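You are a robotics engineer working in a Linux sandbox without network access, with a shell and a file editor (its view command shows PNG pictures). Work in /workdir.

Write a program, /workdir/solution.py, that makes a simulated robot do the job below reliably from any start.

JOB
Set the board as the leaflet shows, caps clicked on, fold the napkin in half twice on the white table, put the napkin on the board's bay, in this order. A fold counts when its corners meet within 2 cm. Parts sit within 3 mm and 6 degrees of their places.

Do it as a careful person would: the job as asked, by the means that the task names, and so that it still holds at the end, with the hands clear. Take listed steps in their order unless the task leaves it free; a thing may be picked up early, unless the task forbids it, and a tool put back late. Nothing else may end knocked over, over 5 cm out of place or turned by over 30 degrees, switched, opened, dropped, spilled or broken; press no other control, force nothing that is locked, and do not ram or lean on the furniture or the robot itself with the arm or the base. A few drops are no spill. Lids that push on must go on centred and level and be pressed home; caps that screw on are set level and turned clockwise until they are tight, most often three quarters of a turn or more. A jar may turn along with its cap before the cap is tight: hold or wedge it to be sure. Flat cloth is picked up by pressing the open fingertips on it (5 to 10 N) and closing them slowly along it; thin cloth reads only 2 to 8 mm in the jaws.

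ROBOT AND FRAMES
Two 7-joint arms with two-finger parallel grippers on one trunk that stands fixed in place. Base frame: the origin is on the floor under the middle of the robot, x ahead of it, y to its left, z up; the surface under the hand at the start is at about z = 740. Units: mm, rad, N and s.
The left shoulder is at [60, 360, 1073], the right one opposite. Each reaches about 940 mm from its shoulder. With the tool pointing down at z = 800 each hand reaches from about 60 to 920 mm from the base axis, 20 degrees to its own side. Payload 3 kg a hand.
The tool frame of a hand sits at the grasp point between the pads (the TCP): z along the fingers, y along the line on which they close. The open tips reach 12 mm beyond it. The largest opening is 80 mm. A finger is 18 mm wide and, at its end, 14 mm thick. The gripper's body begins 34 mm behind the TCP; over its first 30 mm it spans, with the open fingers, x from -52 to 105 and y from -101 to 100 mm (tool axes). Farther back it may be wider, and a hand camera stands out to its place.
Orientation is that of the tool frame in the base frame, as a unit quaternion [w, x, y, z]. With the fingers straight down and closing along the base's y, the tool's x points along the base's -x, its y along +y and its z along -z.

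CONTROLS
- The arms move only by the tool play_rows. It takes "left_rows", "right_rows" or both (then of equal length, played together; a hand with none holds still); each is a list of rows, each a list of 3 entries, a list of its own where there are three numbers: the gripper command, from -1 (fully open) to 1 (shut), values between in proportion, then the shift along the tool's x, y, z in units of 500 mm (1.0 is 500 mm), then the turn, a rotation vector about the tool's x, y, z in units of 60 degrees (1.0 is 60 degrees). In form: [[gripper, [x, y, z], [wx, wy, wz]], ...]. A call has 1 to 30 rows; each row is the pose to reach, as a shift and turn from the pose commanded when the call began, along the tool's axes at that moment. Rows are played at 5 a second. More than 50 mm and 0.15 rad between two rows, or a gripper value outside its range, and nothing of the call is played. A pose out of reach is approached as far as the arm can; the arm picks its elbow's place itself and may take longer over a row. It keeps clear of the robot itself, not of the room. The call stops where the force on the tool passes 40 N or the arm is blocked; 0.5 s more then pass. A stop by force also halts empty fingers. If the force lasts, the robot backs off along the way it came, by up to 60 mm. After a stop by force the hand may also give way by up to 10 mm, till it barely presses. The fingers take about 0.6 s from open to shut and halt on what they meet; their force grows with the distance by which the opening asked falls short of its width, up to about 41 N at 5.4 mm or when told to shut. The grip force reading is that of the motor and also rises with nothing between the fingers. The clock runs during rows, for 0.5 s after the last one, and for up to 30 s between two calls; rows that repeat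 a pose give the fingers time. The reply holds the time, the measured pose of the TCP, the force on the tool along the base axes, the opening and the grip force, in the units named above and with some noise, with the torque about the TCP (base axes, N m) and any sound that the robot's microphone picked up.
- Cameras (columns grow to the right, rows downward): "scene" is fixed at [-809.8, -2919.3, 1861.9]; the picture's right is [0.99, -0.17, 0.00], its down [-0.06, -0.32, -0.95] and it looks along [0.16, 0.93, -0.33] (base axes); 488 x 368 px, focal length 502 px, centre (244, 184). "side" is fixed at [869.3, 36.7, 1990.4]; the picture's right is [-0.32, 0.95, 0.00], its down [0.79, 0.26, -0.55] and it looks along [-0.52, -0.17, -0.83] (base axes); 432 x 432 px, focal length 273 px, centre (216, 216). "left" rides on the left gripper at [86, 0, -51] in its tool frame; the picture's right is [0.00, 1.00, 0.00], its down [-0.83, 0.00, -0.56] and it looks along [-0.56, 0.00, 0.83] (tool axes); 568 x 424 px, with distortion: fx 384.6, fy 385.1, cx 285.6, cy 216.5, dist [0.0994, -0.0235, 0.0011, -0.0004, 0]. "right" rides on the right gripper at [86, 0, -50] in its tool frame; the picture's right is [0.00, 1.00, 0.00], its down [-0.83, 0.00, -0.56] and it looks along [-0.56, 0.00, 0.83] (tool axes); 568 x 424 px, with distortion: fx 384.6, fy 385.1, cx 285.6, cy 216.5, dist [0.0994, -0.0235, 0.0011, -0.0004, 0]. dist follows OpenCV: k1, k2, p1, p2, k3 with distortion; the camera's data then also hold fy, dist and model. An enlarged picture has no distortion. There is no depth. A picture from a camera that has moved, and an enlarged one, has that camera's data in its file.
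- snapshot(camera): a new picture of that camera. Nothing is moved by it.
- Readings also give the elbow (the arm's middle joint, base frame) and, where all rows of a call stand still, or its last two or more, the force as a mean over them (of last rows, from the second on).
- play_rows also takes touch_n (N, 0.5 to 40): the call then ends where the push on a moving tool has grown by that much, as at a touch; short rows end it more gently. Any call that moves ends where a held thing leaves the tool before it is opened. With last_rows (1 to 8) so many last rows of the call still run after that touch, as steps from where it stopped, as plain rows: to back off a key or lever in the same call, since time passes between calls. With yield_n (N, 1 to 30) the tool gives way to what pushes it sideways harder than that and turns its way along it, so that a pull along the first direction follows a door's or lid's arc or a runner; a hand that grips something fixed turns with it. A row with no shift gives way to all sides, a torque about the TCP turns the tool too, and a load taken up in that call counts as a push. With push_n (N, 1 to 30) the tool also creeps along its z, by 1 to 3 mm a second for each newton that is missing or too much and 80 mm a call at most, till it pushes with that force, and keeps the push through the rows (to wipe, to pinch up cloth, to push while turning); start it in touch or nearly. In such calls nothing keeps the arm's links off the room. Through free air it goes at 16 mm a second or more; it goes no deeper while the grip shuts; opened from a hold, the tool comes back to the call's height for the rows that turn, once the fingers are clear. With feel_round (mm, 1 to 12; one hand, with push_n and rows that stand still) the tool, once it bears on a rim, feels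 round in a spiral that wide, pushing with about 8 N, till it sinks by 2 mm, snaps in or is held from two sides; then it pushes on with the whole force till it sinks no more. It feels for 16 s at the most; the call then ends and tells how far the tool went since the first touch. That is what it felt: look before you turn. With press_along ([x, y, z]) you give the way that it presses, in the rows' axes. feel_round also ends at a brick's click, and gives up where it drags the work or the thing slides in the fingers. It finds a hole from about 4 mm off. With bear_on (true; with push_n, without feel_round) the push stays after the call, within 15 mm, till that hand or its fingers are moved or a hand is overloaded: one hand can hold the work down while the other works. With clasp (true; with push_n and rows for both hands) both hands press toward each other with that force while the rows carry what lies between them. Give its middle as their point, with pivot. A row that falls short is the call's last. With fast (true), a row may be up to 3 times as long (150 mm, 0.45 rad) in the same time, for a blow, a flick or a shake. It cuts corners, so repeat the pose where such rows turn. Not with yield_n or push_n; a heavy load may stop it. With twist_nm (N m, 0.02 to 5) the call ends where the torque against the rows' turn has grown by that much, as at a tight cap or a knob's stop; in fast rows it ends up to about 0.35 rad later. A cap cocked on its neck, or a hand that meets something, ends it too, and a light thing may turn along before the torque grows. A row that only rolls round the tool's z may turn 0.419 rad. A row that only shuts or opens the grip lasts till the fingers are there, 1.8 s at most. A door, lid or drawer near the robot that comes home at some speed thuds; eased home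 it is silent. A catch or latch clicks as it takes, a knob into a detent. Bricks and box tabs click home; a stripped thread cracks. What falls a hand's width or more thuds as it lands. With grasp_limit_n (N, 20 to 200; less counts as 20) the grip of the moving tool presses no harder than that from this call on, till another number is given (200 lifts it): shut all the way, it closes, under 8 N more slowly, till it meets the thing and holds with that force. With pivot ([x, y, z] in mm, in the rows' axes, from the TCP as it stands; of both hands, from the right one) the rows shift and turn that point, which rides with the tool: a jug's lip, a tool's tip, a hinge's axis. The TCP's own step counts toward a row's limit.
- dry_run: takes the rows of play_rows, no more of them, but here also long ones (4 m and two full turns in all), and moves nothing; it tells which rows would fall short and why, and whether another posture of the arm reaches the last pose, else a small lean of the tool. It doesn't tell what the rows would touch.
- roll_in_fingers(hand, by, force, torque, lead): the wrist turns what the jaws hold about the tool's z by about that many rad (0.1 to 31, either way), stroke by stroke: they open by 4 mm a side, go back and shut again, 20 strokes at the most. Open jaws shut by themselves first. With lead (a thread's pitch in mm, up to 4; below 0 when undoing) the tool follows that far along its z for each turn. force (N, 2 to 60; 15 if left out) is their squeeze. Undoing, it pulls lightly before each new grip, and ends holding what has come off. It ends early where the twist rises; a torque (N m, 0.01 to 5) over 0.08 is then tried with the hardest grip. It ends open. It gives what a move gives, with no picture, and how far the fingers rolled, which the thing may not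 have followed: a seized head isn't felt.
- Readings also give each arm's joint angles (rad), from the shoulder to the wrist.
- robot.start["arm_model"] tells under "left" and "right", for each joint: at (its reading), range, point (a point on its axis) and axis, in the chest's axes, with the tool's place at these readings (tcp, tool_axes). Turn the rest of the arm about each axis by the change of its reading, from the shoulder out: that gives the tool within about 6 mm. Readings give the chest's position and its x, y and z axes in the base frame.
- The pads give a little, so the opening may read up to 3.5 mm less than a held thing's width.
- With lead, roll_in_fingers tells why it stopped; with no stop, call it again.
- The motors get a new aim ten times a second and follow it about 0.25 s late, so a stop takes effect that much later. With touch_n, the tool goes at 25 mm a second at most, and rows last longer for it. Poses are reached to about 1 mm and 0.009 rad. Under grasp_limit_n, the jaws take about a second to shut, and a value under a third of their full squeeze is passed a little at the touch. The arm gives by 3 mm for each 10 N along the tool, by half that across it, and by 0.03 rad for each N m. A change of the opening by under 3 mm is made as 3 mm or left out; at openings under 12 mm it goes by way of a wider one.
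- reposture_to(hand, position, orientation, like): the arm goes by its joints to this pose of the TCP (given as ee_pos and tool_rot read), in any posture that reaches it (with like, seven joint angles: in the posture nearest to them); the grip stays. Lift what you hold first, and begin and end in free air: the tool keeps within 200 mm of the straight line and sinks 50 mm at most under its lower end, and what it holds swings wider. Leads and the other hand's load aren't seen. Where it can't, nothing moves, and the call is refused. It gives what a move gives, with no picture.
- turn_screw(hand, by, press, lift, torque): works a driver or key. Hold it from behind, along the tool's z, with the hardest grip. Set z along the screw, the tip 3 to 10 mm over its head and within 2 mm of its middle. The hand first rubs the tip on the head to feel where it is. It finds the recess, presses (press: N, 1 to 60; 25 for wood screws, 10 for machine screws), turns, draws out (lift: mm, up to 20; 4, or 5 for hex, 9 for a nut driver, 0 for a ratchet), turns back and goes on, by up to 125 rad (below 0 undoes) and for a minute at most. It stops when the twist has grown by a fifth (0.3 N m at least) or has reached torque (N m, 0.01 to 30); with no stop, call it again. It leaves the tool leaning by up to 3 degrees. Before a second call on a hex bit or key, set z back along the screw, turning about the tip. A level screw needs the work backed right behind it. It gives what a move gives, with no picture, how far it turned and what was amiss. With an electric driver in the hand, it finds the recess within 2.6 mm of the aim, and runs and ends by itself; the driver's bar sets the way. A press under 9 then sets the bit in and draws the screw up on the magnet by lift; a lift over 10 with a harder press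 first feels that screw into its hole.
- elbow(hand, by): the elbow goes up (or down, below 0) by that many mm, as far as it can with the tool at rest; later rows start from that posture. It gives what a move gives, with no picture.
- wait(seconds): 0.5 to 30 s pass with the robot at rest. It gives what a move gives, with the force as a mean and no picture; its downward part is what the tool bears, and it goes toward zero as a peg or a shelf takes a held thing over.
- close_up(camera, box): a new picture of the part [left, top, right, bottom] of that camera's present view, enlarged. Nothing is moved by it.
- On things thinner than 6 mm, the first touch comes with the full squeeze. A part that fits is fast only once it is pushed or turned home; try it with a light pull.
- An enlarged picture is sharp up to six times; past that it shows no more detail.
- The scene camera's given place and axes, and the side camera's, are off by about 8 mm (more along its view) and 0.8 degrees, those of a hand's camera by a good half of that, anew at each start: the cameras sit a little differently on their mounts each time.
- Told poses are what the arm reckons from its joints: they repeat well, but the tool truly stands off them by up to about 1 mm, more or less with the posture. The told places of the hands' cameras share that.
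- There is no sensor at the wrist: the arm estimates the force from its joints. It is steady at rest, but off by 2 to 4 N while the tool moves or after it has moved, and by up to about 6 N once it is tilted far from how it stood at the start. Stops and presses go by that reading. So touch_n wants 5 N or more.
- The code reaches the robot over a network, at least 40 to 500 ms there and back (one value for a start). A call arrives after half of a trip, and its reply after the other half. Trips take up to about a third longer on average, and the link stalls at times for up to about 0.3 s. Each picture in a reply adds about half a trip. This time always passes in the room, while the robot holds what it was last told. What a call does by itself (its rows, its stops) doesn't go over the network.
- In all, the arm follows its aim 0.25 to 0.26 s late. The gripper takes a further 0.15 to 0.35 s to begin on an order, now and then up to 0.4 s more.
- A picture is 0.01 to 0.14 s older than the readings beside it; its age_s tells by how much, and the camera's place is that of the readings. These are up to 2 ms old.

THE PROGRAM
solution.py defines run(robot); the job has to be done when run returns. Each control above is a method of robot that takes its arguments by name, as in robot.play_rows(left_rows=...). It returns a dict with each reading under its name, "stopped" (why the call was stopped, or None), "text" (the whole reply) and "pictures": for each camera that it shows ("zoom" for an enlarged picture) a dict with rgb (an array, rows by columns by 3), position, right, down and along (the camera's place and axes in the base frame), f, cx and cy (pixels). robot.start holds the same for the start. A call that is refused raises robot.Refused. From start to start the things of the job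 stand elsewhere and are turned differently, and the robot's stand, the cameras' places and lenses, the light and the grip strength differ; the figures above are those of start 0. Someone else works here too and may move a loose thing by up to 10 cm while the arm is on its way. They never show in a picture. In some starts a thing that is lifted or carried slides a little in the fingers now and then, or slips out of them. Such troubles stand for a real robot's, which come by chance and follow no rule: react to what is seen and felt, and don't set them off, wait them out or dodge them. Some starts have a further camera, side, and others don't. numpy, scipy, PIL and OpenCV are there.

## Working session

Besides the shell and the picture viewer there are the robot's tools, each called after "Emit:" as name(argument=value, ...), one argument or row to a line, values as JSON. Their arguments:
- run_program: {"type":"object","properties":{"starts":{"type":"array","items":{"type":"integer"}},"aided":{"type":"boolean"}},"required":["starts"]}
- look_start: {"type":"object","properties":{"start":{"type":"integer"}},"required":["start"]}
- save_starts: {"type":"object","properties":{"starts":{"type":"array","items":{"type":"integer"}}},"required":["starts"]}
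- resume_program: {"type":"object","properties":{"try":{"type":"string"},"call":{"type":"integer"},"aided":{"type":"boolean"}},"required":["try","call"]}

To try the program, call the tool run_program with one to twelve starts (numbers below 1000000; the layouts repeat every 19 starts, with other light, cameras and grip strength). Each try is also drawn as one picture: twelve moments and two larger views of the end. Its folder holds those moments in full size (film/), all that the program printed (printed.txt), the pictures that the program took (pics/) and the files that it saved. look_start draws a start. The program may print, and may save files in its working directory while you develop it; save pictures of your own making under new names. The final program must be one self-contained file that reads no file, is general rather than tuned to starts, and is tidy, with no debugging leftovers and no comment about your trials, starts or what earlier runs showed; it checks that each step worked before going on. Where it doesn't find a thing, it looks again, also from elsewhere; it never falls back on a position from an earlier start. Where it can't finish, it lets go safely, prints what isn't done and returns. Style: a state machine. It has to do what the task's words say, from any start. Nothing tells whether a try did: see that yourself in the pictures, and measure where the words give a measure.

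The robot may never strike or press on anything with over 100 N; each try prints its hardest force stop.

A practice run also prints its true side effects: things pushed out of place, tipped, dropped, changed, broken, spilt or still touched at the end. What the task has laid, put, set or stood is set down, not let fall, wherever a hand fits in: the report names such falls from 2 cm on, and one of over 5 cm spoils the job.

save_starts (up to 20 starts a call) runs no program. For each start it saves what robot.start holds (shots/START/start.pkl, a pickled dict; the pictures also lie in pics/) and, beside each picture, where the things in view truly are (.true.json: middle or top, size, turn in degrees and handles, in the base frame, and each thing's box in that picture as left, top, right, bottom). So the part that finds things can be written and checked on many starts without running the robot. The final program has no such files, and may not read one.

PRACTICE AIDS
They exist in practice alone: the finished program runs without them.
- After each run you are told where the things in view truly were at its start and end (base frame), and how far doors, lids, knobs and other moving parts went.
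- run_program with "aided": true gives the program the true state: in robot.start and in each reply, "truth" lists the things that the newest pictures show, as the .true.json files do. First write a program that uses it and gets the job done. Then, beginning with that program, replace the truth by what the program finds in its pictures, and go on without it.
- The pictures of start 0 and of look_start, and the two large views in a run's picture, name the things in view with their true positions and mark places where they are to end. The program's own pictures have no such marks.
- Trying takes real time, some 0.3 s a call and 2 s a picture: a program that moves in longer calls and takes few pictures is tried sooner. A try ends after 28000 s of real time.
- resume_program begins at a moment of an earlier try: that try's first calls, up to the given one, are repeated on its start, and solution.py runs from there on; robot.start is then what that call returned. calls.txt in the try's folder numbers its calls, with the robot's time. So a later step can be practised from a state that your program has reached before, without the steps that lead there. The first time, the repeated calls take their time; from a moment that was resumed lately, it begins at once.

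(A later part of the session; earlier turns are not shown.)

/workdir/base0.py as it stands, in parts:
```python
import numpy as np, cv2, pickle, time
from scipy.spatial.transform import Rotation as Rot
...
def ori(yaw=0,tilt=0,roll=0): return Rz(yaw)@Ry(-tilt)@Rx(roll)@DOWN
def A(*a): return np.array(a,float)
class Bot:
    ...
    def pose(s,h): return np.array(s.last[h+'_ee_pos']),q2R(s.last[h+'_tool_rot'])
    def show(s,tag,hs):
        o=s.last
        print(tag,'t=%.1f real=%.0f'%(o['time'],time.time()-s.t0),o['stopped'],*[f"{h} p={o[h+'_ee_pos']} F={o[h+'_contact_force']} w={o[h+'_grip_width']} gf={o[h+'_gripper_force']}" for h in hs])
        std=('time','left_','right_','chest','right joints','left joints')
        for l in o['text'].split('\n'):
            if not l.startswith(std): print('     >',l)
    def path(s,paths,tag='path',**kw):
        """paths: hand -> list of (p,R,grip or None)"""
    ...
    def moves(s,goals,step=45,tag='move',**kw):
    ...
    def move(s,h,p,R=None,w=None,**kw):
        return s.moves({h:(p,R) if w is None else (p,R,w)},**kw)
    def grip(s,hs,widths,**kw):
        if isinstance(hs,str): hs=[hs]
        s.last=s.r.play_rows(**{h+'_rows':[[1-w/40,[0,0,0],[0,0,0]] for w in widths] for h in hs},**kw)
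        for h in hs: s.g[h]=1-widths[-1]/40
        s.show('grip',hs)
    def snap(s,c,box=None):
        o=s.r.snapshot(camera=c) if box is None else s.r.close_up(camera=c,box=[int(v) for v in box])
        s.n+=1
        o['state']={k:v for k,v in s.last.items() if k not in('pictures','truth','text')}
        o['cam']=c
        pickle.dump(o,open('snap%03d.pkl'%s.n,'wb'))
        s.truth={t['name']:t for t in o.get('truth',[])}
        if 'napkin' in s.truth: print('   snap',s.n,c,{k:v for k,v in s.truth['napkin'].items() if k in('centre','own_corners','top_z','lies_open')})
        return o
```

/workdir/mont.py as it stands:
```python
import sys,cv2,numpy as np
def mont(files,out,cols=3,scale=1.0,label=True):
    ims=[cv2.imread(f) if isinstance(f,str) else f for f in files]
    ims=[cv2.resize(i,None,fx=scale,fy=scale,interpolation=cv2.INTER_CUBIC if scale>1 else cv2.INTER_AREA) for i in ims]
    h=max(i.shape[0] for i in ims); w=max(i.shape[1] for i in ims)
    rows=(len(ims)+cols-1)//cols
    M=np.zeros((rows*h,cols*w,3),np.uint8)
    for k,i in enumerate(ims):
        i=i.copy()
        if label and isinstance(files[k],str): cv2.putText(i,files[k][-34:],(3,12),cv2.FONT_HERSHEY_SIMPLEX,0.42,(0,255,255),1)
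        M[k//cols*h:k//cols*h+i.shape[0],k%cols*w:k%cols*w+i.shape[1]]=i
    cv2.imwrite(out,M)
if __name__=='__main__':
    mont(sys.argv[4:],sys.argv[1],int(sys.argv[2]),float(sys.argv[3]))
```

View /workdir/v/a.png

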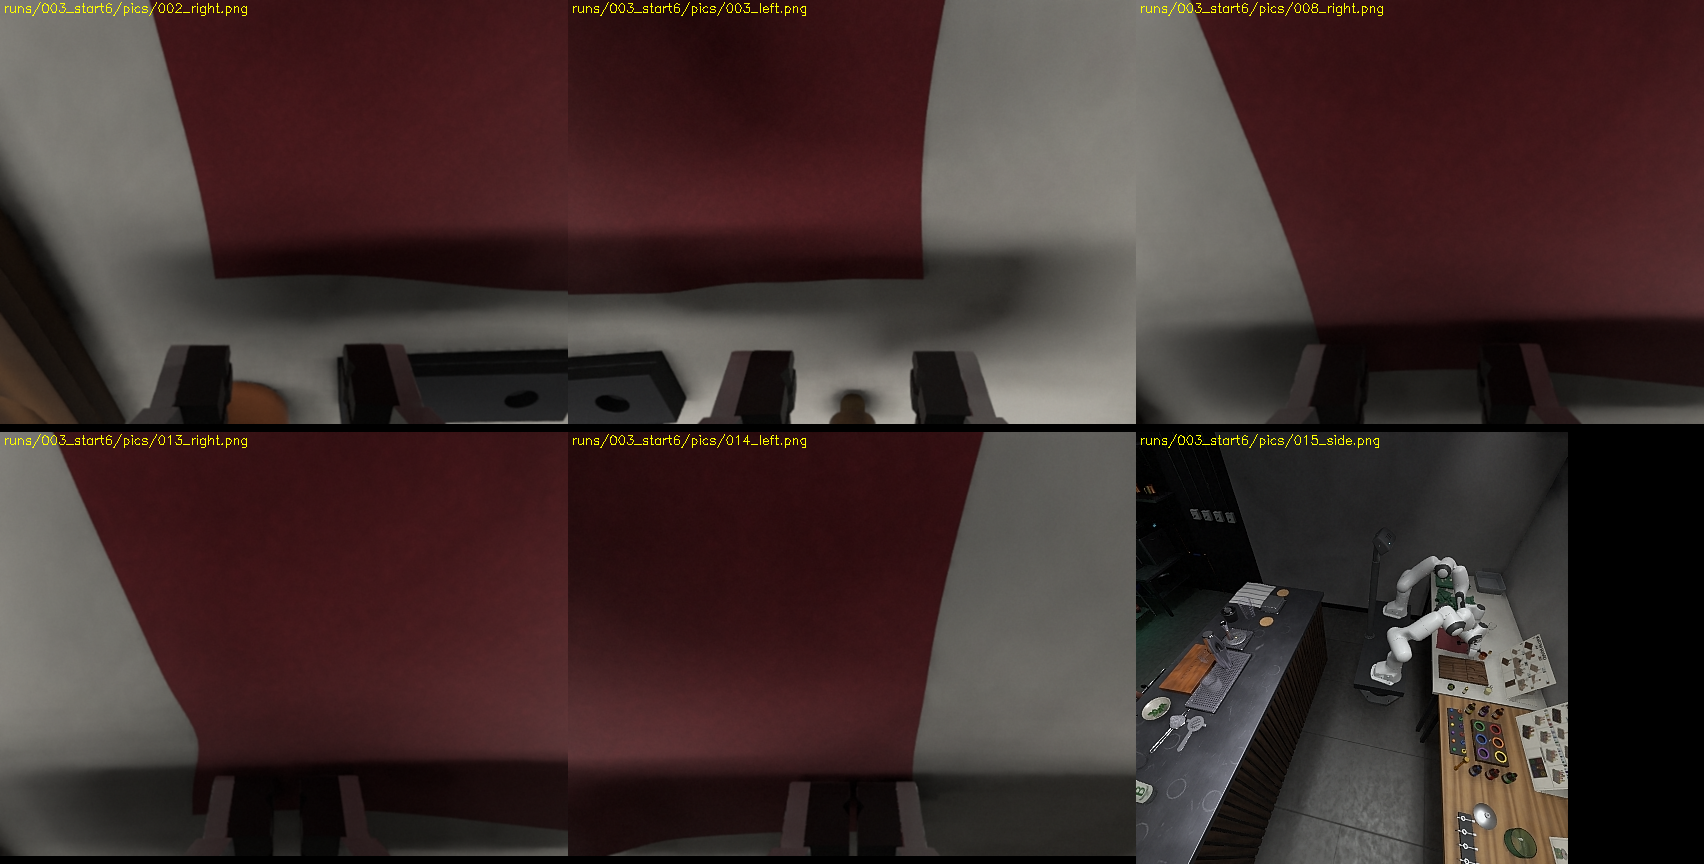

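```bash
cd /workdir; cat base0.py > solution.py; cat >> solution.py <<'EOF'
def corners(t):
    C=np.array(t['own_corners'])[:,:2]
    c=C.mean(0)
    return [C[np.argmax((C-c)@d)] for d in([-1,-1],[-1,1],[1,-1],[1,1])]
def run(robot):
    b=Bot(robot)
    T={t['name']:t for t in robot.start['truth']}
    nr,nl,fr,fl=corners(T['napkin'])
    ex=(fr+fl-nr-nl); ex/=np.linalg.norm(ex); ey=np.array([-ex[1],ex[0]]); yaw=np.degrees(np.arctan2(ex[1],ex[0]))
    b.move('right',[450,-350,1000],ori(0))
    h='left'
    if nr[1]>-25:
        trials=[((fr+fl)/2-ex*14,yaw,30,8),((nr+nl)/2+ex*16,yaw,45,8),((nl+fl)/2-ey*8,yaw,40,8)]
    else:
        trials=[((fr+fl)/2-ex*16,yaw,45,10),((nl+fl)/2-ey*35,yaw,40,8),(nl+ex*16-ey*5,yaw,30,8)]
    for g,yw,w,f in trials:
        print('TRIAL',g,yw,w,f)
        R=ori(yw)
        b.move(h,[*g,790],R,w)
        b.move(h,[*g,757],R,w,step=15)
        b.move(h,[*g,752],R,w,step=3)
        b.grip(h,[w]*3,push_n=f)
        b.snap(h)
        b.grip(h,list(np.linspace(w,0,10))+[0,0],push_n=f)
        b.grip(h,[0,0])
        b.snap(h)
        b.move(h,[*g,800],R,step=8)
        b.snap(h)
        b.move(h,[*g,756],R,step=12)
        b.grip(h,[w]*3)
        b.move(h,[*g,830],R,step=20)
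        b.snap(h)
EOF
```

```text
(no output)
```

Emit:
run_program(
  starts=[6,5],
  aided=true,
)

```text
start 6: the program ran to its end; ended at 67 s after 43 calls; force stops 0; side effects: none; picture: runs/004_start6/film.png
truly, at the start (base frame, mm): small martini glass middle [814.0, 234.0, 796.0], turned 113.0 degrees; copper cup middle [731.0, -46.0, 761.0], turned 79.0 degrees; olive dish middle [473.0, -387.0, 753.0], turned 62.0 degrees; vermouth atomiser middle [561.0, -405.0, 778.0], turned 94.0 degrees; small carafe middle [714.0, -374.0, 784.0], turned -126.0 degrees; carafe stopper middle [737.0, 184.0, 752.0], turned 158.0 degrees; atomiser cap middle [798.0, 13.0, 752.0], turned -44.0 degrees; napkin middle [521.0, 96.0, 740.0], its own corners [[396.0, 239.0, 741.0], [377.0, -20.0, 742.0], [639.0, -42.0, 741.0], [658.0, 217.0, 741.0]], 100% lying open; white table top [725.0, 360.0, 740.0], turned 90.0 degrees; board's bay top [500.0, -210.0, 753.0], turned -90.0 degrees; martini board middle [565.0, -210.0, 751.0], turned -90.0 degrees; small holder middle [710.0, 54.0, 746.0], turned -90.0 degrees; lemon bitters bottle middle [575.0, -545.0, 792.0], turned 12.0 degrees; orange dasher middle [514.0, -570.0, 772.0], turned 90.0 degrees; plum bitters bottle middle [657.0, -545.0, 792.0], turned 12.0 degrees
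truly, at the end (base frame, mm): small martini glass middle [814.0, 234.0, 796.0], turned 113.0 degrees; copper cup middle [731.0, -46.0, 761.0], turned 79.0 degrees; olive dish middle [473.0, -387.0, 753.0], turned 62.0 degrees; vermouth atomiser middle [561.0, -405.0, 778.0], turned 94.0 degrees; small carafe middle [714.0, -374.0, 784.0], turned -126.0 degrees; atomiser cap middle [798.0, 13.0, 752.0], turned -44.0 degrees; napkin middle [505.0, 110.0, 742.0], its own corners [[380.0, 236.0, 741.0], [354.0, 34.0, 742.0], [607.0, -34.0, 741.0], [640.0, 223.0, 741.0]], 95% lying open; white table top [725.0, 360.0, 740.0], turned 90.0 degrees; board's bay top [500.0, -210.0, 753.0], turned -90.0 degrees; small holder middle [710.0, 54.0, 746.0], turned -90.0 degrees; martini board middle [565.0, -210.0, 751.0], turned -90.0 degrees; lemon bitters bottle middle [575.0, -545.0, 792.0], turned 12.0 degrees; blue dust cap middle [462.0, -570.0, 757.0], turned 90.0 degrees; orange dasher middle [514.0, -570.0, 772.0], turned 90.0 degrees; green t-shirt middle [554.0, 551.0, 753.0], its own corners (two of the hem, then the upper outer ends) [[748.0, 326.0, 742.0], [749.0, 747.0, 741.0], [429.0, 805.0, 752.0], [444.0, 318.0, 776.0]], the middle of its top edge [417.0, 562.0, 743.0], 45% lying open; plum bitters bottle middle [657.0, -545.0, 792.0], turned 12.0 degrees
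2.0], [631.0, -42.0, 741.0], [649.0, 217.0, 741.0]], 'lies_open': 0.97}
move t=37.6 real=94 None left p=[402.0, 109.0, 798.2] F=[-0.4, 0.8, 0.7] w=1.9 gf=36.9
   snap 7 left {'centre': [510.0, 98.0, 748.0], 'top_z': 801.0, 'own_corners': [[373.0, 207.0, 741.0], [363.0, 21.0, 741.0], [619.0, -39.0, 741.0], [636.0, 217.0, 741.0]], 'lies_open': 0.91}
move t=39.3 real=101 None left p=[402.7, 108.4, 756.2] F=[0.1, -0.6, 4.0] w=1.9 gf=36.5
grip t=41.2 real=105 None left p=[402.6, 108.4, 756.5] F=[1.5, -0.2, 2.9] w=45.0 gf=0.0
move t=42.6 real=108 None left p=[403.0, 107.7, 829.9] F=[-0.5, -0.7, 3.3] w=45.0 gf=0.0
   snap 8 left {'centre': [505.0, 104.0, 742.0], 'top_z': 767.0, 'own_corners': [[377.0, 224.0, 741.0], [354.0, 37.0, 742.0], [605.0, -40.0, 741.0], [640.0, 216.0, 741.0]], 'lies_open': 0.92}
TRIAL [526.3 220. ] -4.799836113904699 40 8
move t=44.5 real=110 None left p=[526.5, 220.5, 790.2] F=[-0.4, -1.2, 2.9] w=40.0 gf=0.0
move t=45.8 real=112 None left p=[526.6, 219.5, 756.6] F=[1.3, 0.5, 5.4] w=40.0 gf=0.0
move t=46.8 real=114 None left p=[526.3, 219.8, 753.4] F=[0.3, 1.8, 6.8] w=39.7 gf=0.1
grip t=48.1 real=118 None left p=[526.4, 219.8, 753.3] F=[-0.7, 1.6, 7.8] w=39.7 gf=0.0
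   snap 9 left {'centre': [505.0, 104.0, 742.0], 'top_z': 767.0, 'own_corners': [[377.0, 224.0, 741.0], [354.0, 37.0, 742.0], [605.0, -40.0, 741.0], [640.0, 216.0, 741.0]], 'lies_open': 0.92}
grip t=58.2 real=148 None left p=[526.4, 220.4, 753.7] F=[1.7, -2.4, 6.0] w=0.0 gf=28.8
grip t=59.2 real=151 None left p=[526.4, 220.4, 753.7] F=[1.4, -2.2, 6.3] w=0.0 gf=28.6
   snap 10 left {'centre': [505.0, 110.0, 742.0], 'top_z': 765.0, 'own_corners': [[380.0, 237.0, 741.0], [354.0, 34.0, 742.0], [607.0, -34.0, 741.0], [640.0, 223.0, 741.0]], 'lies_open': 0.94}
move t=61.4 real=156 None left p=[525.6, 219.9, 799.0] F=[1.0, -0.8, 3.0] w=0.0 gf=28.5
   snap 11 left {'centre': [505.0, 110.0, 742.0], 'top_z': 765.0, 'own_corners': [[380.0, 236.0, 741.0], [354.0, 34.0, 742.0], [607.0, -34.0, 741.0], [640.0, 223.0, 741.0]], 'lies_open': 0.95}
move t=63.0 real=159 None left p=[526.2, 220.2, 756.1] F=[2.1, -0.1, 3.8] w=0.0 gf=29.0
grip t=64.9 real=162 None left p=[526.5, 220.2, 755.4] F=[2.3, -0.8, 3.6] w=40.0 gf=0.1
move t=66.4 real=164 None left p=[526.0, 220.0, 830.2] F=[2.0, 0.5, 2.3] w=40.0 gf=0.0
   snap 12 left {'centre': [505.0, 110.0, 742.0], 'top_z': 765.0, 'own_corners': [[380.0, 236.0, 741.0], [354.0, 34.0, 742.0], [607.0, -34.0, 741.0], [640.0, 223.0, 741.0]], 'lies_open': 0.95}

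start 5: the program ran to its end; ended at 52 s after 43 calls; force stops 1, the hardest at 40 N; side effects: none; picture: runs/004_start5/film.png
truly, at the start (base frame, mm): small martini glass middle [817.0, 171.0, 796.0], turned 115.0 degrees; copper cup middle [769.0, -1.0, 761.0], turned -139.0 degrees; olive dish middle [547.0, -333.0, 753.0], turned -118.0 degrees; vermouth atomiser middle [438.0, -355.0, 778.0], turned -178.0 degrees; small carafe middle [777.0, -99.0, 784.0], turned 155.0 degrees; carafe stopper middle [727.0, 289.0, 752.0], turned 71.0 degrees; atomiser cap middle [782.0, 162.0, 752.0], turned 30.0 degrees; napkin middle [517.0, 113.0, 740.0], its own corners [[362.0, 224.0, 741.0], [402.0, -32.0, 742.0], [662.0, 5.0, 741.0], [622.0, 262.0, 741.0]], 100% lying open; white table top [725.0, 410.0, 740.0], turned 90.0 degrees; board's bay top [500.0, -160.0, 753.0], turned -90.0 degrees; small holder middle [717.0, 124.0, 746.0], turned -83.0 degrees; martini board middle [565.0, -160.0, 751.0], turned -90.0 degrees; lemon bitters bottle middle [575.0, -495.0, 792.0], turned 12.0 degrees; plum bitters bottle middle [657.0, -495.0, 792.0], turned 12.0 degrees; green t-shirt middle [554.0, 601.0, 753.0], its own corners (two of the hem, then the upper outer ends) [[748.0, 376.0, 742.0], [749.0, 797.0, 741.0], [429.0, 855.0, 752.0], [444.0, 368.0, 776.0]], the middle of its top edge [417.0, 612.0, 743.0], 45% lying open; orange bitters bottle middle [740.0, -495.0, 792.0], turned 0.0 degrees
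truly, at the end (base frame, mm): small martini glass middle [817.0, 171.0, 796.0], turned 115.0 degrees; copper cup middle [769.0, -1.0, 761.0], turned -139.0 degrees; olive dish middle [547.0, -333.0, 753.0], turned -118.0 degrees; vermouth atomiser middle [438.0, -355.0, 778.0], turned -178.0 degrees; small carafe middle [777.0, -99.0, 784.0], turned 155.0 degrees; napkin middle [525.0, 125.0, 742.0], its own corners [[397.0, 243.0, 741.0], [413.0, -17.0, 742.0], [671.0, 27.0, 741.0], [615.0, 274.0, 741.0]], 96% lying open; white table top [725.0, 410.0, 740.0], turned 90.0 degrees; board's bay top [500.0, -160.0, 753.0], turned -90.0 degrees; lemon bitters bottle middle [575.0, -495.0, 792.0], turned 12.0 degrees; blue dust cap middle [462.0, -520.0, 757.0], turned 90.0 degrees; orange dasher middle [514.0, -520.0, 772.0], turned 90.0 degrees; red dust cap middle [462.0, -570.0, 757.0], turned 90.0 degrees; green dasher middle [514.0, -570.0, 772.0], turned 90.0 degrees; plum bitters bottle middle [657.0, -495.0, 792.0], turned 12.0 degrees; martini board middle [565.0, -160.0, 751.0], turned -90.0 degrees; small holder middle [717.0, 124.0, 746.0], turned -83.0 degrees
1.3, -1.8] w=39.7 gf=0.1
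   snap 8 left {'centre': [525.0, 125.0, 742.0], 'top_z': 756.0, 'own_corners': [[397.0, 243.0, 741.0], [413.0, -17.0, 742.0], [671.0, 27.0, 741.0], [615.0, 274.0, 741.0]], 'lies_open': 0.96}
TRIAL [378.5 221.3] 8.207216411918147 30 8
move t=38.8 real=106 None left p=[377.9, 221.6, 791.0] F=[2.3, -0.3, -1.5] w=29.7 gf=0.1
move t=40.0 real=107 None left p=[378.4, 221.5, 756.4] F=[0.6, -0.4, 0.1] w=29.7 gf=0.1
move t=41.0 real=108 None left p=[380.1, 220.8, 752.5] F=[0.4, -0.1, 0.8] w=29.7 gf=0.0
grip t=42.2 real=110 None left p=[380.0, 220.8, 752.4] F=[-0.9, 1.0, 6.7] w=29.7 gf=0.1
   snap 9 left {'centre': [525.0, 125.0, 742.0], 'top_z': 756.0, 'own_corners': [[397.0, 243.0, 741.0], [413.0, -17.0, 742.0], [671.0, 27.0, 741.0], [615.0, 274.0, 741.0]], 'lies_open': 0.96}
grip t=43.5 real=112 stopped in row 3 (left hand): the force on the tool passed its limit at 40 N (the readings are from after the stop); the commanded pose is now the measured one left p=[380.1, 220.6, 752.5] F=[1.5, -0.4, -0.1] w=26.7 gf=0.0
     > stops so far: 1, the hardest at 40 N
     > stopped in row 3 (left hand): the force on the tool passed its limit at 40 N (the readings are from after the stop); the commanded pose is now the measured one
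grip t=44.9 real=114 None left p=[380.1, 220.6, 752.5] F=[1.2, -0.2, 0.0] w=0.0 gf=22.5
     > stops so far: 1, the hardest at 40 N
   snap 10 left {'centre': [525.0, 125.0, 742.0], 'top_z': 756.0, 'own_corners': [[397.0, 243.0, 741.0], [413.0, -17.0, 742.0], [671.0, 27.0, 741.0], [615.0, 274.0, 741.0]], 'lies_open': 0.96}
move t=46.8 real=117 None left p=[378.5, 221.8, 799.4] F=[1.5, 0.0, -1.3] w=0.0 gf=23.2
     > stops so far: 1, the hardest at 40 N
   snap 11 left {'centre': [525.0, 125.0, 742.0], 'top_z': 756.0, 'own_corners': [[397.0, 243.0, 741.0], [413.0, -17.0, 742.0], [671.0, 27.0, 741.0], [615.0, 274.0, 741.0]], 'lies_open': 0.96}
move t=48.4 real=120 None left p=[378.5, 221.2, 756.2] F=[0.3, 0.8, -0.7] w=0.0 gf=22.2
     > stops so far: 1, the hardest at 40 N
grip t=49.9 real=122 None left p=[378.6, 221.3, 756.1] F=[0.4, 0.9, -0.1] w=30.0 gf=0.0
     > stops so far: 1, the hardest at 40 N
move t=51.3 real=123 None left p=[378.4, 220.5, 829.6] F=[0.6, -0.6, -1.5] w=30.0 gf=0.0
     > stops so far: 1, the hardest at 40 N
   snap 12 left {'centre': [525.0, 125.0, 742.0], 'top_z': 756.0, 'own_corners': [[397.0, 243.0, 741.0], [413.0, -17.0, 742.0], [671.0, 27.0, 741.0], [615.0, 274.0, 741.0]], 'lies_open': 0.96}
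```

```bash
cd /workdir; ls runs
```

```text
002_start0
003_start6
004_start5
004_start6
```

```bash
cd /workdir; for s in 6 5; do grep -E "TRIAL|grip|snap" runs/004_start$s/printed.txt | cut -c1-200 | head -19 | sed 's/own_corners//; s/\.0,/,/g; s/\.0\]/]/g'; done; python3 mont.py v/a.png 4 0.75 $(ls runs/004_start6/pics/*.png | grep -v 000_ | head -8) $(ls runs/004_start5/pics/*.png | grep -v 000_ | head -8)
```

```text
TRIAL [634.5  88.7] -4.799836113904699 30 8
grip t=6.7 real=10 None left p=[634.9, 88.5, 753.5] F=[1.5, -1.6, 8.4] w=30.1 gf=0.0
   snap 1 left {'centre': [521, 96, 740], 'top_z': 742, '': [[396, 239, 741], [377, -20, 742], [639, -42, 741], [658, 217, 741]], 'lies_open': 1.0}
grip t=15.2 real=33 None left p=[635.5, 88.7, 753.5] F=[1.6, -1.3, 8] w=0.0 gf=12.2
grip t=16.2 real=37 None left p=[635.5, 88.7, 753.5] F=[1.7, -1.3, 7.9] w=0.0 gf=11.8
   snap 2 left {'centre': [523, 95, 740], 'top_z': 742, '': [[399, 239, 741], [380, -20, 742], [642, -37, 741], [660, 211, 741]], 'lies_open': 1.0}
   snap 3 left {'centre': [523, 95, 740], 'top_z': 744, '': [[398, 239, 741], [379, -20, 742], [641, -39, 741], [660, 213, 741]], 'lies_open': 1.0}
grip t=21.7 real=47 None left p=[634.5, 88.4, 755.6] F=[2.5, -0.8, 2.9] w=30.1 gf=0.1
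   snap 4 left {'centre': [523, 95, 740], 'top_z': 744, '': [[398, 239, 741], [380, -20, 742], [641, -39, 741], [660, 213, 741]], 'lies_open': 1.0}
TRIAL [402.4 108.2] -4.799836113904699 45 8
grip t=28.9 real=62 None left p=[402.7, 107.5, 753.8] F=[2.3, 0.4, 8.1] w=45.0 gf=0.1
   snap 5 left {'centre': [523, 95, 740], 'top_z': 744, '': [[398, 239, 741], [380, -20, 742], [641, -39, 741], [660, 213, 741]], 'lies_open': 1.0}
grip t=34.4 real=80 None left p=[402.4, 107.5, 753.8] F=[2.3, -0.7, 5.5] w=1.9 gf=37.0
grip t=35.5 real=84 None left p=[402.5, 107.5, 753.8] F=[1.8, -0.7, 7.5] w=1.9 gf=37.2
   snap 6 left {'centre': [518, 96, 741], 'top_z': 756, '': [[385, 216, 741], [372, 3, 742], [631, -42, 741], [649, 217, 741]], 'lies_open': 0.97}
   snap 7 left {'centre': [510, 98, 748], 'top_z': 801, '': [[373, 207, 741], [363, 21, 741], [619, -39, 741], [636, 217, 741]], 'lies_open': 0.91}
grip t=41.2 real=105 None left p=[402.6, 108.4, 756.5] F=[1.5, -0.2, 2.9] w=45.0 gf=0.0
   snap 8 left {'centre': [505, 104, 742], 'top_z': 767, '': [[377, 224, 741], [354, 37, 742], [605, -40, 741], [640, 216, 741]], 'lies_open': 0.92}
TRIAL [526.3 220. ] -4.799836113904699 40 8
TRIAL [626.2 131.2] 8.207216411918147 45 10
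grip t=7.1 real=10 None left p=[627.2, 131.4, 753.5] F=[-2.1, 1.2, 9.7] w=45.1 gf=0.1
   snap 1 left {'centre': [517, 113, 740], 'top_z': 742, '': [[362, 225, 741], [403, -32, 742], [663, 5, 741], [622, 262, 741]], 'lies_open': 1.0}
grip t=12.2 real=26 None left p=[628.1, 130.5, 753.5] F=[0.4, -0.2, 11] w=2.2 gf=29.0
grip t=13.2 real=29 None left p=[628.1, 130.5, 753.5] F=[0.4, -0.4, 10.8] w=2.2 gf=29.0
   snap 2 left {'centre': [523, 113, 741], 'top_z': 756, '': [[375, 227, 741], [414, -31, 742], [670, 30, 741], [637, 238, 741]], 'lies_open': 0.95}
   snap 3 left {'centre': [526, 116, 748], 'top_z': 797, '': [[379, 228, 741], [422, -29, 742], [674, 45, 741], [642, 232, 741]], 'lies_open': 0.91}
grip t=18.4 real=46 None left p=[626.5, 131.8, 756] F=[0.4, 0.6, -0.9] w=45.1 gf=0.0
   snap 4 left {'centre': [528, 112, 741], 'top_z': 757, '': [[376, 225, 741], [417, -32, 742], [673, 18, 741], [639, 246, 741]], 'lies_open': 0.99}
TRIAL [497.  208.4] 8.207216411918147 40 8
grip t=24.7 real=59 None left p=[497.4, 208.4, 753.6] F=[-1.8, 0.5, 8.1] w=40.0 gf=0.0
   snap 5 left {'centre': [528, 112, 741], 'top_z': 757, '': [[377, 225, 741], [417, -32, 742], [673, 18, 741], [639, 246, 741]], 'lies_open': 0.99}
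grip t=29.2 real=73 None left p=[498.2, 207.5, 753.8] F=[0.5, 0.4, 7.1] w=8.9 gf=18.9
grip t=30.2 real=76 None left p=[498.2, 207.5, 753.8] F=[0.4, 0.5, 8.1] w=8.9 gf=18.6
   snap 6 left {'centre': [529, 113, 741], 'top_z': 753, '': [[392, 231, 741], [415, -29, 742], [674, 14, 741], [632, 255, 741]], 'lies_open': 0.97}
   snap 7 left {'centre': [525, 123, 749], 'top_z': 795, '': [[431, 242, 741], [413, -16, 742], [671, 27, 741], [597, 273, 741]], 'lies_open': 0.9}
grip t=36.1 real=100 None left p=[497.3, 208, 757.8] F=[0.6, -1.1, -1] w=39.7 gf=0.1
   snap 8 left {'centre': [525, 125, 742], 'top_z': 756, '': [[397, 243, 741], [413, -17, 742], [671, 27, 741], [615, 274, 741]], 'lies_open': 0.96}
TRIAL [378.5 221.3] 8.207216411918147 30 8
```

View /workdir/v/a.png

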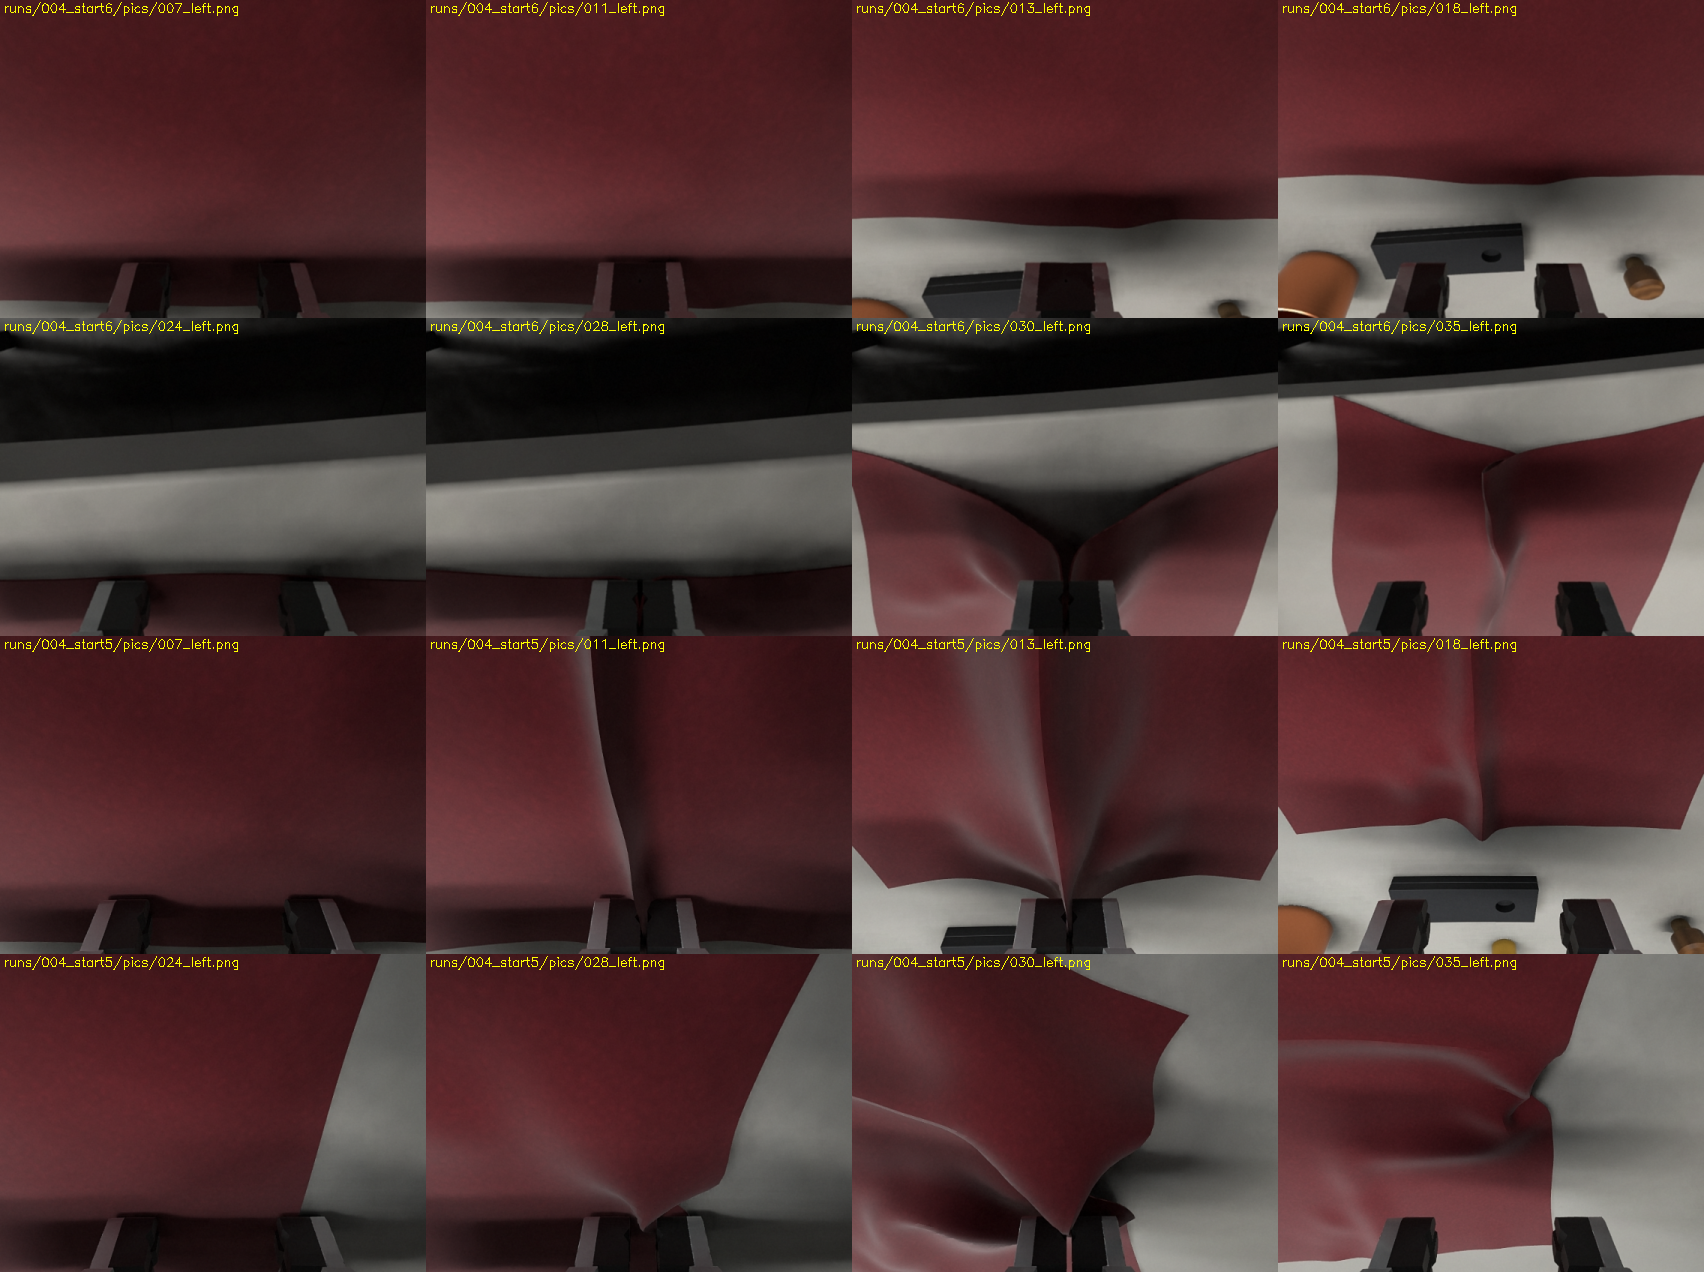

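```bash
cd /workdir; python3 - <<'EOF'
s=open('base0.py').read()
s=s.replace("import numpy as np, cv2, pickle, time","import numpy as np, cv2, pickle, time, os, builtins\ndef print(*a):\n    with open('log.txt','a') as f: builtins.print(*a,file=f)")
s=s.replace("if not l.startswith(std): print","if not l.startswith(std+('stopped','stops so')): print")
s=s.replace("{k:v for k,v in s.truth['napkin'].items() if k in('centre','own_corners','top_z','lies_open')}","np.array(s.truth['napkin']['own_corners']).astype(int).tolist(),s.truth['napkin']['top_z'],s.truth['napkin']['lies_open']")
s+='''
def corners(t):
    C=np.array(t['own_corners'])[:,:2]
    c=C.mean(0)
    return [C[np.argmax((C-c)@d)] for d in([-1,-1],[-1,1],[1,-1],[1,1])]
def variant():
    import re
    m=re.search(r'start(\\d+)',os.getcwd())
    builtins.print(os.getcwd())
    return int(m.group(1)) if m else -1
def proj(p,X):
    d=np.array(X,float)-p['position']; z=d@p['along']
    return np.array([p['cx']+p['f']*(d@p['right'])/z,p['cy']+p['f']*(d@p['down'])/z]),p['f']/z
def zoom_at(b,cam,X,half):
    p=b.r.start['pictures'][cam] if cam in('scene','side') else b.snap(cam)['pictures'][cam]
    (u,v),k=proj(p,X); H,W=p['rgb'].shape[:2]; r=half*k
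    return b.snap(cam,[max(0,u-r*W/H),max(0,v-r),min(W,u+r*W/H),min(H,v+r)])
'''
open('base0.py','w').write(s)
EOF
cat base0.py > solution.py; cat >> solution.py <<'EOF'
def geometry(b,T):
    b.move('left',[560,330,1000],ori(0))
    def view(h,X,yaw,tilt,dist,half):
        R=ori(yaw,tilt); al=R@A(-.56,0,.83)
        p=np.array(X)-al*dist-R@A(86,0,-50)
        b.move(h,p,R); zoom_at(b,h,X,half)
    for n,half in(('small carafe',55),('vermouth atomiser',50),('olive dish',35)):
        view('right',T[n]['centre'],-50,30,300,half)
    view('right',A(685,-210,762),0,-30,330,85)
    view('right',A(685,-210,762),0,10,330,85)
    view('right',T['copper cup']['centre'],0,30,300,38)
    view('right',T['atomiser cap']['centre'],30,30,300,24)
    b.move('right',[500,-300,1000],ori(0))
    view('left',T['carafe stopper']['centre'],0,35,250,22)
    view('left',T['small martini glass']['centre'],0,35,320,70)
    b.move('left',[560,250,1000],ori(-90,50))
    b.move('right',[560,-170,1000],ori(0))
    b.snap('left')
    b.move('right',[560,-170,1000],ori(80))
    b.snap('left')
    b.move('right',[560,-170,1000],ori(-90))
    b.snap('left')
def run(robot):
    b=Bot(robot)
    T={t['name']:t for t in robot.start['truth']}
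    v=variant()//19
    if v<=0: return geometry(b,T)
    nr,nl,fr,fl=corners(T['napkin'])
    ex=(fr+fl-nr-nl); ex/=np.linalg.norm(ex); ey=np.array([-ex[1],ex[0]]); yaw=np.degrees(np.arctan2(ex[1],ex[0]))
    ix,iy,ang,w,rel={1:(30,10,90,45,'iron'),2:(24,20,55,45,'open'),3:(26,8,90,38,'open')}[v]
    G={'right':fr-ex*ix+ey*iy,'left':fl-ex*ix-ey*iy}
    R={'right':ori(yaw+ang),'left':ori(yaw-ang)}
    if v==2: R={'right':ori(yaw+ang),'left':ori(yaw-ang)}
    H=list(G)
    b.moves({h:([*G[h],850],R[h],w) for h in H})
    b.moves({h:([*G[h],758],R[h],w) for h in H},step=25)
    for h in H:
        b.move(h,[*G[h],753],R[h],w,step=3)
        b.grip(h,[w]*3,push_n=9)
        b.grip(h,list(np.linspace(w,0,8))+[0],push_n=9)
        b.move(h,[*G[h],757],R[h],step=3)
        b.snap(h)
    L=(fr-nr)@ex
    travel=L-ix-(ix+22)
    P={h:[] for h in H}
    for a in np.linspace(0,np.pi,21)[1:]:
        for h in H:
            P[h].append(([*(G[h]-ex*travel*(1-np.cos(a))/2),757+3*a/np.pi+0.85*travel/2*np.sin(a)],R[h],None))
    b.path({h:p[:10] for h,p in P.items()})
    c=[*(nr+fl)/2,780]
    b.snap('right');zoom_at(b,'scene',c,200)
    b.path({h:p[10:] for h,p in P.items()})
    b.snap('right');b.snap('left')
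    b.grip(H,[20,40,60,80])
    b.snap('right');b.snap('left')
    if rel=='iron':
        b.moves({h:(b.pose(h)[0]-[*(ex*80),2],R[h]) for h in P},step=10)
    b.moves({h:(b.pose(h)[0]+[0,0,60],R[h]) for h in P},step=15)
    b.snap('right');b.snap('left')
    b.moves({'left':([c[0]-40,c[1]+10,940],ori(0),80),'right':([500,-300,1000],ori(0),80)})
    b.snap('left')
EOF
```

```text
(no output)
```

Emit:
run_program(
  starts=[6,25,44,63],
  aided=true,
)

```text
start 6: the program ran to its end; ended at 45 s after 36 calls; force stops 0; side effects: none; picture: runs/005_start6/film.png
truly, at the start (base frame, mm): small martini glass middle [814.0, 234.0, 796.0], turned 113.0 degrees; copper cup middle [731.0, -46.0, 761.0], turned 79.0 degrees; olive dish middle [473.0, -387.0, 753.0], turned 62.0 degrees; vermouth atomiser middle [561.0, -405.0, 778.0], turned 94.0 degrees; small carafe middle [714.0, -374.0, 784.0], turned -126.0 degrees; carafe stopper middle [737.0, 184.0, 752.0], turned 158.0 degrees; atomiser cap middle [798.0, 13.0, 752.0], turned -44.0 degrees; napkin middle [521.0, 96.0, 740.0], its own corners [[396.0, 239.0, 741.0], [377.0, -20.0, 742.0], [639.0, -42.0, 741.0], [658.0, 217.0, 741.0]], 100% lying open; white table top [725.0, 360.0, 740.0], turned 90.0 degrees; board's bay top [500.0, -210.0, 753.0], turned -90.0 degrees; martini board middle [565.0, -210.0, 751.0], turned -90.0 degrees; small holder middle [710.0, 54.0, 746.0], turned -90.0 degrees; lemon bitters bottle middle [575.0, -545.0, 792.0], turned 12.0 degrees; orange dasher middle [514.0, -570.0, 772.0], turned 90.0 degrees; plum bitters bottle middle [657.0, -545.0, 792.0], turned 12.0 degrees
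truly, at the end (base frame, mm): small martini glass middle [814.0, 234.0, 796.0], turned 113.0 degrees; copper cup middle [731.0, -46.0, 761.0], turned 79.0 degrees; olive dish middle [473.0, -387.0, 753.0], turned 62.0 degrees; vermouth atomiser middle [561.0, -405.0, 778.0], turned 94.0 degrees; small carafe middle [714.0, -374.0, 784.0], turned -126.0 degrees; carafe stopper middle [737.0, 184.0, 752.0], turned 158.0 degrees; atomiser cap middle [798.0, 13.0, 752.0], turned -44.0 degrees; napkin middle [521.0, 96.0, 740.0], its own corners [[396.0, 239.0, 741.0], [377.0, -20.0, 742.0], [639.0, -42.0, 741.0], [658.0, 217.0, 741.0]], 100% lying open; white table top [725.0, 360.0, 740.0], turned 90.0 degrees; board's bay top [500.0, -210.0, 753.0], turned -90.0 degrees; martini board middle [565.0, -210.0, 751.0], turned -90.0 degrees; small holder middle [710.0, 54.0, 746.0], turned -90.0 degrees; green t-shirt middle [554.0, 551.0, 753.0], its own corners (two of the hem, then the upper outer ends) [[748.0, 326.0, 742.0], [749.0, 747.0, 741.0], [429.0, 805.0, 752.0], [444.0, 318.0, 776.0]], the middle of its top edge [417.0, 562.0, 743.0], 45% lying open; leaflet middle [946.0, -193.0, 873.0], turned -94.0 degrees; lemon bitters bottle middle [575.0, -545.0, 792.0], turned 12.0 degrees; plum bitters bottle middle [657.0, -545.0, 792.0], turned 12.0 degrees
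/workdir/runs/005_start6

start 25: the program ran to its end; ended at 36 s after 27 calls; force stops 0; side effects: none; picture: runs/005_start25/film.png
truly, at the start (base frame, mm): small martini glass middle [814.0, 233.0, 796.0], turned 113.0 degrees; copper cup middle [731.0, -47.0, 761.0], turned 79.0 degrees; olive dish middle [473.0, -387.0, 753.0], turned 62.0 degrees; vermouth atomiser middle [561.0, -405.0, 778.0], turned 94.0 degrees; small carafe middle [713.0, -374.0, 784.0], turned -126.0 degrees; carafe stopper middle [737.0, 184.0, 752.0], turned 158.0 degrees; atomiser cap middle [798.0, 13.0, 752.0], turned -44.0 degrees; napkin middle [521.0, 95.0, 740.0], its own corners [[396.0, 239.0, 741.0], [377.0, -20.0, 742.0], [639.0, -42.0, 741.0], [658.0, 217.0, 741.0]], 100% lying open; white table top [725.0, 360.0, 740.0], turned 90.0 degrees; board's bay top [500.0, -210.0, 753.0], turned -90.0 degrees; small holder middle [710.0, 54.0, 746.0], turned -90.0 degrees; martini board middle [565.0, -210.0, 751.0], turned -90.0 degrees; lemon bitters bottle middle [575.0, -545.0, 792.0], turned 12.0 degrees; plum bitters bottle middle [657.0, -545.0, 792.0], turned 12.0 degrees; orange dasher middle [514.0, -570.0, 772.0], turned 90.0 degrees; orange bitters bottle middle [740.0, -545.0, 792.0], turned 0.0 degrees
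truly, at the end (base frame, mm): small martini glass middle [814.0, 233.0, 796.0], turned 113.0 degrees; copper cup middle [731.0, -47.0, 761.0], turned 79.0 degrees; olive dish middle [473.0, -387.0, 753.0], turned 62.0 degrees; vermouth atomiser middle [561.0, -405.0, 778.0], turned 94.0 degrees; small carafe middle [713.0, -374.0, 784.0], turned -126.0 degrees; carafe stopper middle [737.0, 184.0, 752.0], turned 158.0 degrees; atomiser cap middle [798.0, 13.0, 752.0], turned -44.0 degrees; napkin middle [459.0, 100.0, 743.0], its own corners [[413.0, 236.0, 741.0], [408.0, -24.0, 742.0], [441.0, -25.0, 743.0], [436.0, 228.0, 743.0]], 45% lying open; white table top [725.0, 360.0, 740.0], turned 90.0 degrees; board's bay top [500.0, -210.0, 753.0], turned -90.0 degrees; martini board middle [565.0, -210.0, 751.0], turned -90.0 degrees; small holder middle [710.0, 54.0, 746.0], turned -90.0 degrees; lemon bitters bottle middle [575.0, -545.0, 792.0], turned 12.0 degrees; plum bitters bottle middle [657.0, -545.0, 792.0], turned 12.0 degrees; orange bitters bottle middle [740.0, -545.0, 792.0], turned 0.0 degrees
/workdir/runs/005_start25

start 44: the program crashed; ended at 31 s after 16 calls; force stops 0; side effects: mb napkin is still touched; picture: runs/005_start44/film.png
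truly, at the start (base frame, mm): small martini glass middle [814.0, 233.0, 796.0], turned 113.0 degrees; copper cup middle [731.0, -47.0, 761.0], turned 79.0 degrees; olive dish middle [473.0, -387.0, 753.0], turned 62.0 degrees; vermouth atomiser middle [561.0, -405.0, 778.0], turned 94.0 degrees; small carafe middle [713.0, -374.0, 784.0], turned -126.0 degrees; carafe stopper middle [737.0, 184.0, 752.0], turned 158.0 degrees; atomiser cap middle [798.0, 13.0, 752.0], turned -44.0 degrees; napkin middle [521.0, 95.0, 740.0], its own corners [[396.0, 239.0, 741.0], [377.0, -20.0, 742.0], [639.0, -42.0, 741.0], [658.0, 217.0, 741.0]], 100% lying open; white table top [725.0, 360.0, 740.0], turned 90.0 degrees; board's bay top [500.0, -210.0, 753.0], turned -90.0 degrees; martini board middle [565.0, -210.0, 751.0], turned -90.0 degrees; lemon bitters bottle middle [575.0, -545.0, 792.0], turned 12.0 degrees; small holder middle [710.0, 54.0, 746.0], turned -90.0 degrees; plum bitters bottle middle [657.0, -545.0, 792.0], turned 12.0 degrees; orange bitters bottle middle [740.0, -545.0, 792.0], turned 0.0 degrees; dasher holder middle [488.0, -695.0, 747.0], turned -90.0 degrees
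truly, at the end (base frame, mm): small martini glass middle [814.0, 233.0, 796.0], turned 113.0 degrees; copper cup middle [731.0, -47.0, 761.0], turned 79.0 degrees; olive dish middle [473.0, -387.0, 753.0], turned 62.0 degrees; vermouth atomiser middle [561.0, -405.0, 778.0], turned 94.0 degrees; small carafe middle [713.0, -374.0, 784.0], turned -126.0 degrees; carafe stopper middle [737.0, 184.0, 752.0], turned 158.0 degrees; napkin middle [547.0, 98.0, 744.0], its own corners [[427.0, 245.0, 741.0], [403.0, -14.0, 742.0], [648.0, -33.0, 741.0], [647.0, 190.0, 753.0]], 98% lying open; white table top [725.0, 360.0, 740.0], turned 90.0 degrees; board's bay top [500.0, -210.0, 753.0], turned -90.0 degrees; small holder middle [710.0, 54.0, 746.0], turned -90.0 degrees; martini board middle [565.0, -210.0, 751.0], turned -90.0 degrees; green t-shirt middle [554.0, 551.0, 753.0], its own corners (two of the hem, then the upper outer ends) [[749.0, 326.0, 742.0], [749.0, 746.0, 741.0], [429.0, 805.0, 752.0], [444.0, 318.0, 776.0]], the middle of its top edge [417.0, 561.0, 743.0], 45% lying open; leaflet middle [946.0, -193.0, 873.0], turned -94.0 degrees
/workdir/runs/005_start44
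Traceback (most recent call last):
  File "solution.py", line 133, in run
    b.path({h:p[10:] for h,p in P.items()})
    ~~~~~~^^^^^^^^^^^^^^^^^^^^^^^^^^^^^^^^^
  File "solution.py", line 36, in path
    s.last=s.r.play_rows(**args,**kw)
           ~~~~~~~~~~~~~^^^^^^^^^^^^^
Refused: row 1 steps farther than a row can; nothing moved

start 63: the program ran to its end; ended at 34 s after 26 calls; force stops 0; side effects: none; picture: runs/005_start63/film.png
truly, at the start (base frame, mm): small martini glass middle [814.0, 234.0, 796.0], turned 113.0 degrees; copper cup middle [731.0, -46.0, 761.0], turned 79.0 degrees; olive dish middle [473.0, -387.0, 753.0], turned 62.0 degrees; vermouth atomiser middle [561.0, -405.0, 778.0], turned 94.0 degrees; small carafe middle [714.0, -374.0, 784.0], turned -126.0 degrees; carafe stopper middle [737.0, 184.0, 752.0], turned 158.0 degrees; atomiser cap middle [798.0, 13.0, 752.0], turned -44.0 degrees; napkin middle [521.0, 96.0, 740.0], its own corners [[396.0, 239.0, 741.0], [377.0, -20.0, 742.0], [639.0, -42.0, 741.0], [658.0, 217.0, 741.0]], 100% lying open; white table top [725.0, 360.0, 740.0], turned 90.0 degrees; board's bay top [500.0, -210.0, 753.0], turned -90.0 degrees; small holder middle [710.0, 54.0, 746.0], turned -90.0 degrees; martini board middle [565.0, -210.0, 751.0], turned -90.0 degrees; lemon bitters bottle middle [575.0, -545.0, 792.0], turned 12.0 degrees; plum bitters bottle middle [657.0, -545.0, 792.0], turned 12.0 degrees
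truly, at the end (base frame, mm): small martini glass middle [814.0, 234.0, 796.0], turned 113.0 degrees; copper cup middle [731.0, -46.0, 761.0], turned 79.0 degrees; olive dish middle [473.0, -387.0, 753.0], turned 62.0 degrees; vermouth atomiser middle [561.0, -405.0, 778.0], turned 94.0 degrees; small carafe middle [714.0, -374.0, 784.0], turned -126.0 degrees; carafe stopper middle [737.0, 184.0, 752.0], turned 158.0 degrees; atomiser cap middle [798.0, 13.0, 752.0], turned -44.0 degrees; napkin middle [535.0, 98.0, 741.0], its own corners [[421.0, 247.0, 741.0], [387.0, -11.0, 742.0], [644.0, -38.0, 741.0], [668.0, 211.0, 741.0]], 100% lying open; white table top [725.0, 360.0, 740.0], turned 90.0 degrees; board's bay top [500.0, -210.0, 753.0], turned -90.0 degrees; martini board middle [565.0, -210.0, 751.0], turned -90.0 degrees; small holder middle [710.0, 54.0, 746.0], turned -90.0 degrees; lemon bitters bottle middle [575.0, -545.0, 792.0], turned 12.0 degrees; plum bitters bottle middle [657.0, -545.0, 792.0], turned 12.0 degrees; orange bitters bottle middle [740.0, -545.0, 792.0], turned 0.0 degrees
/workdir/runs/005_start63
```

```bash
cd /workdir; ls runs
```

```text
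002_start0
003_start6
004_start5
004_start6
005_start25
005_start44
005_start6
005_start63
```

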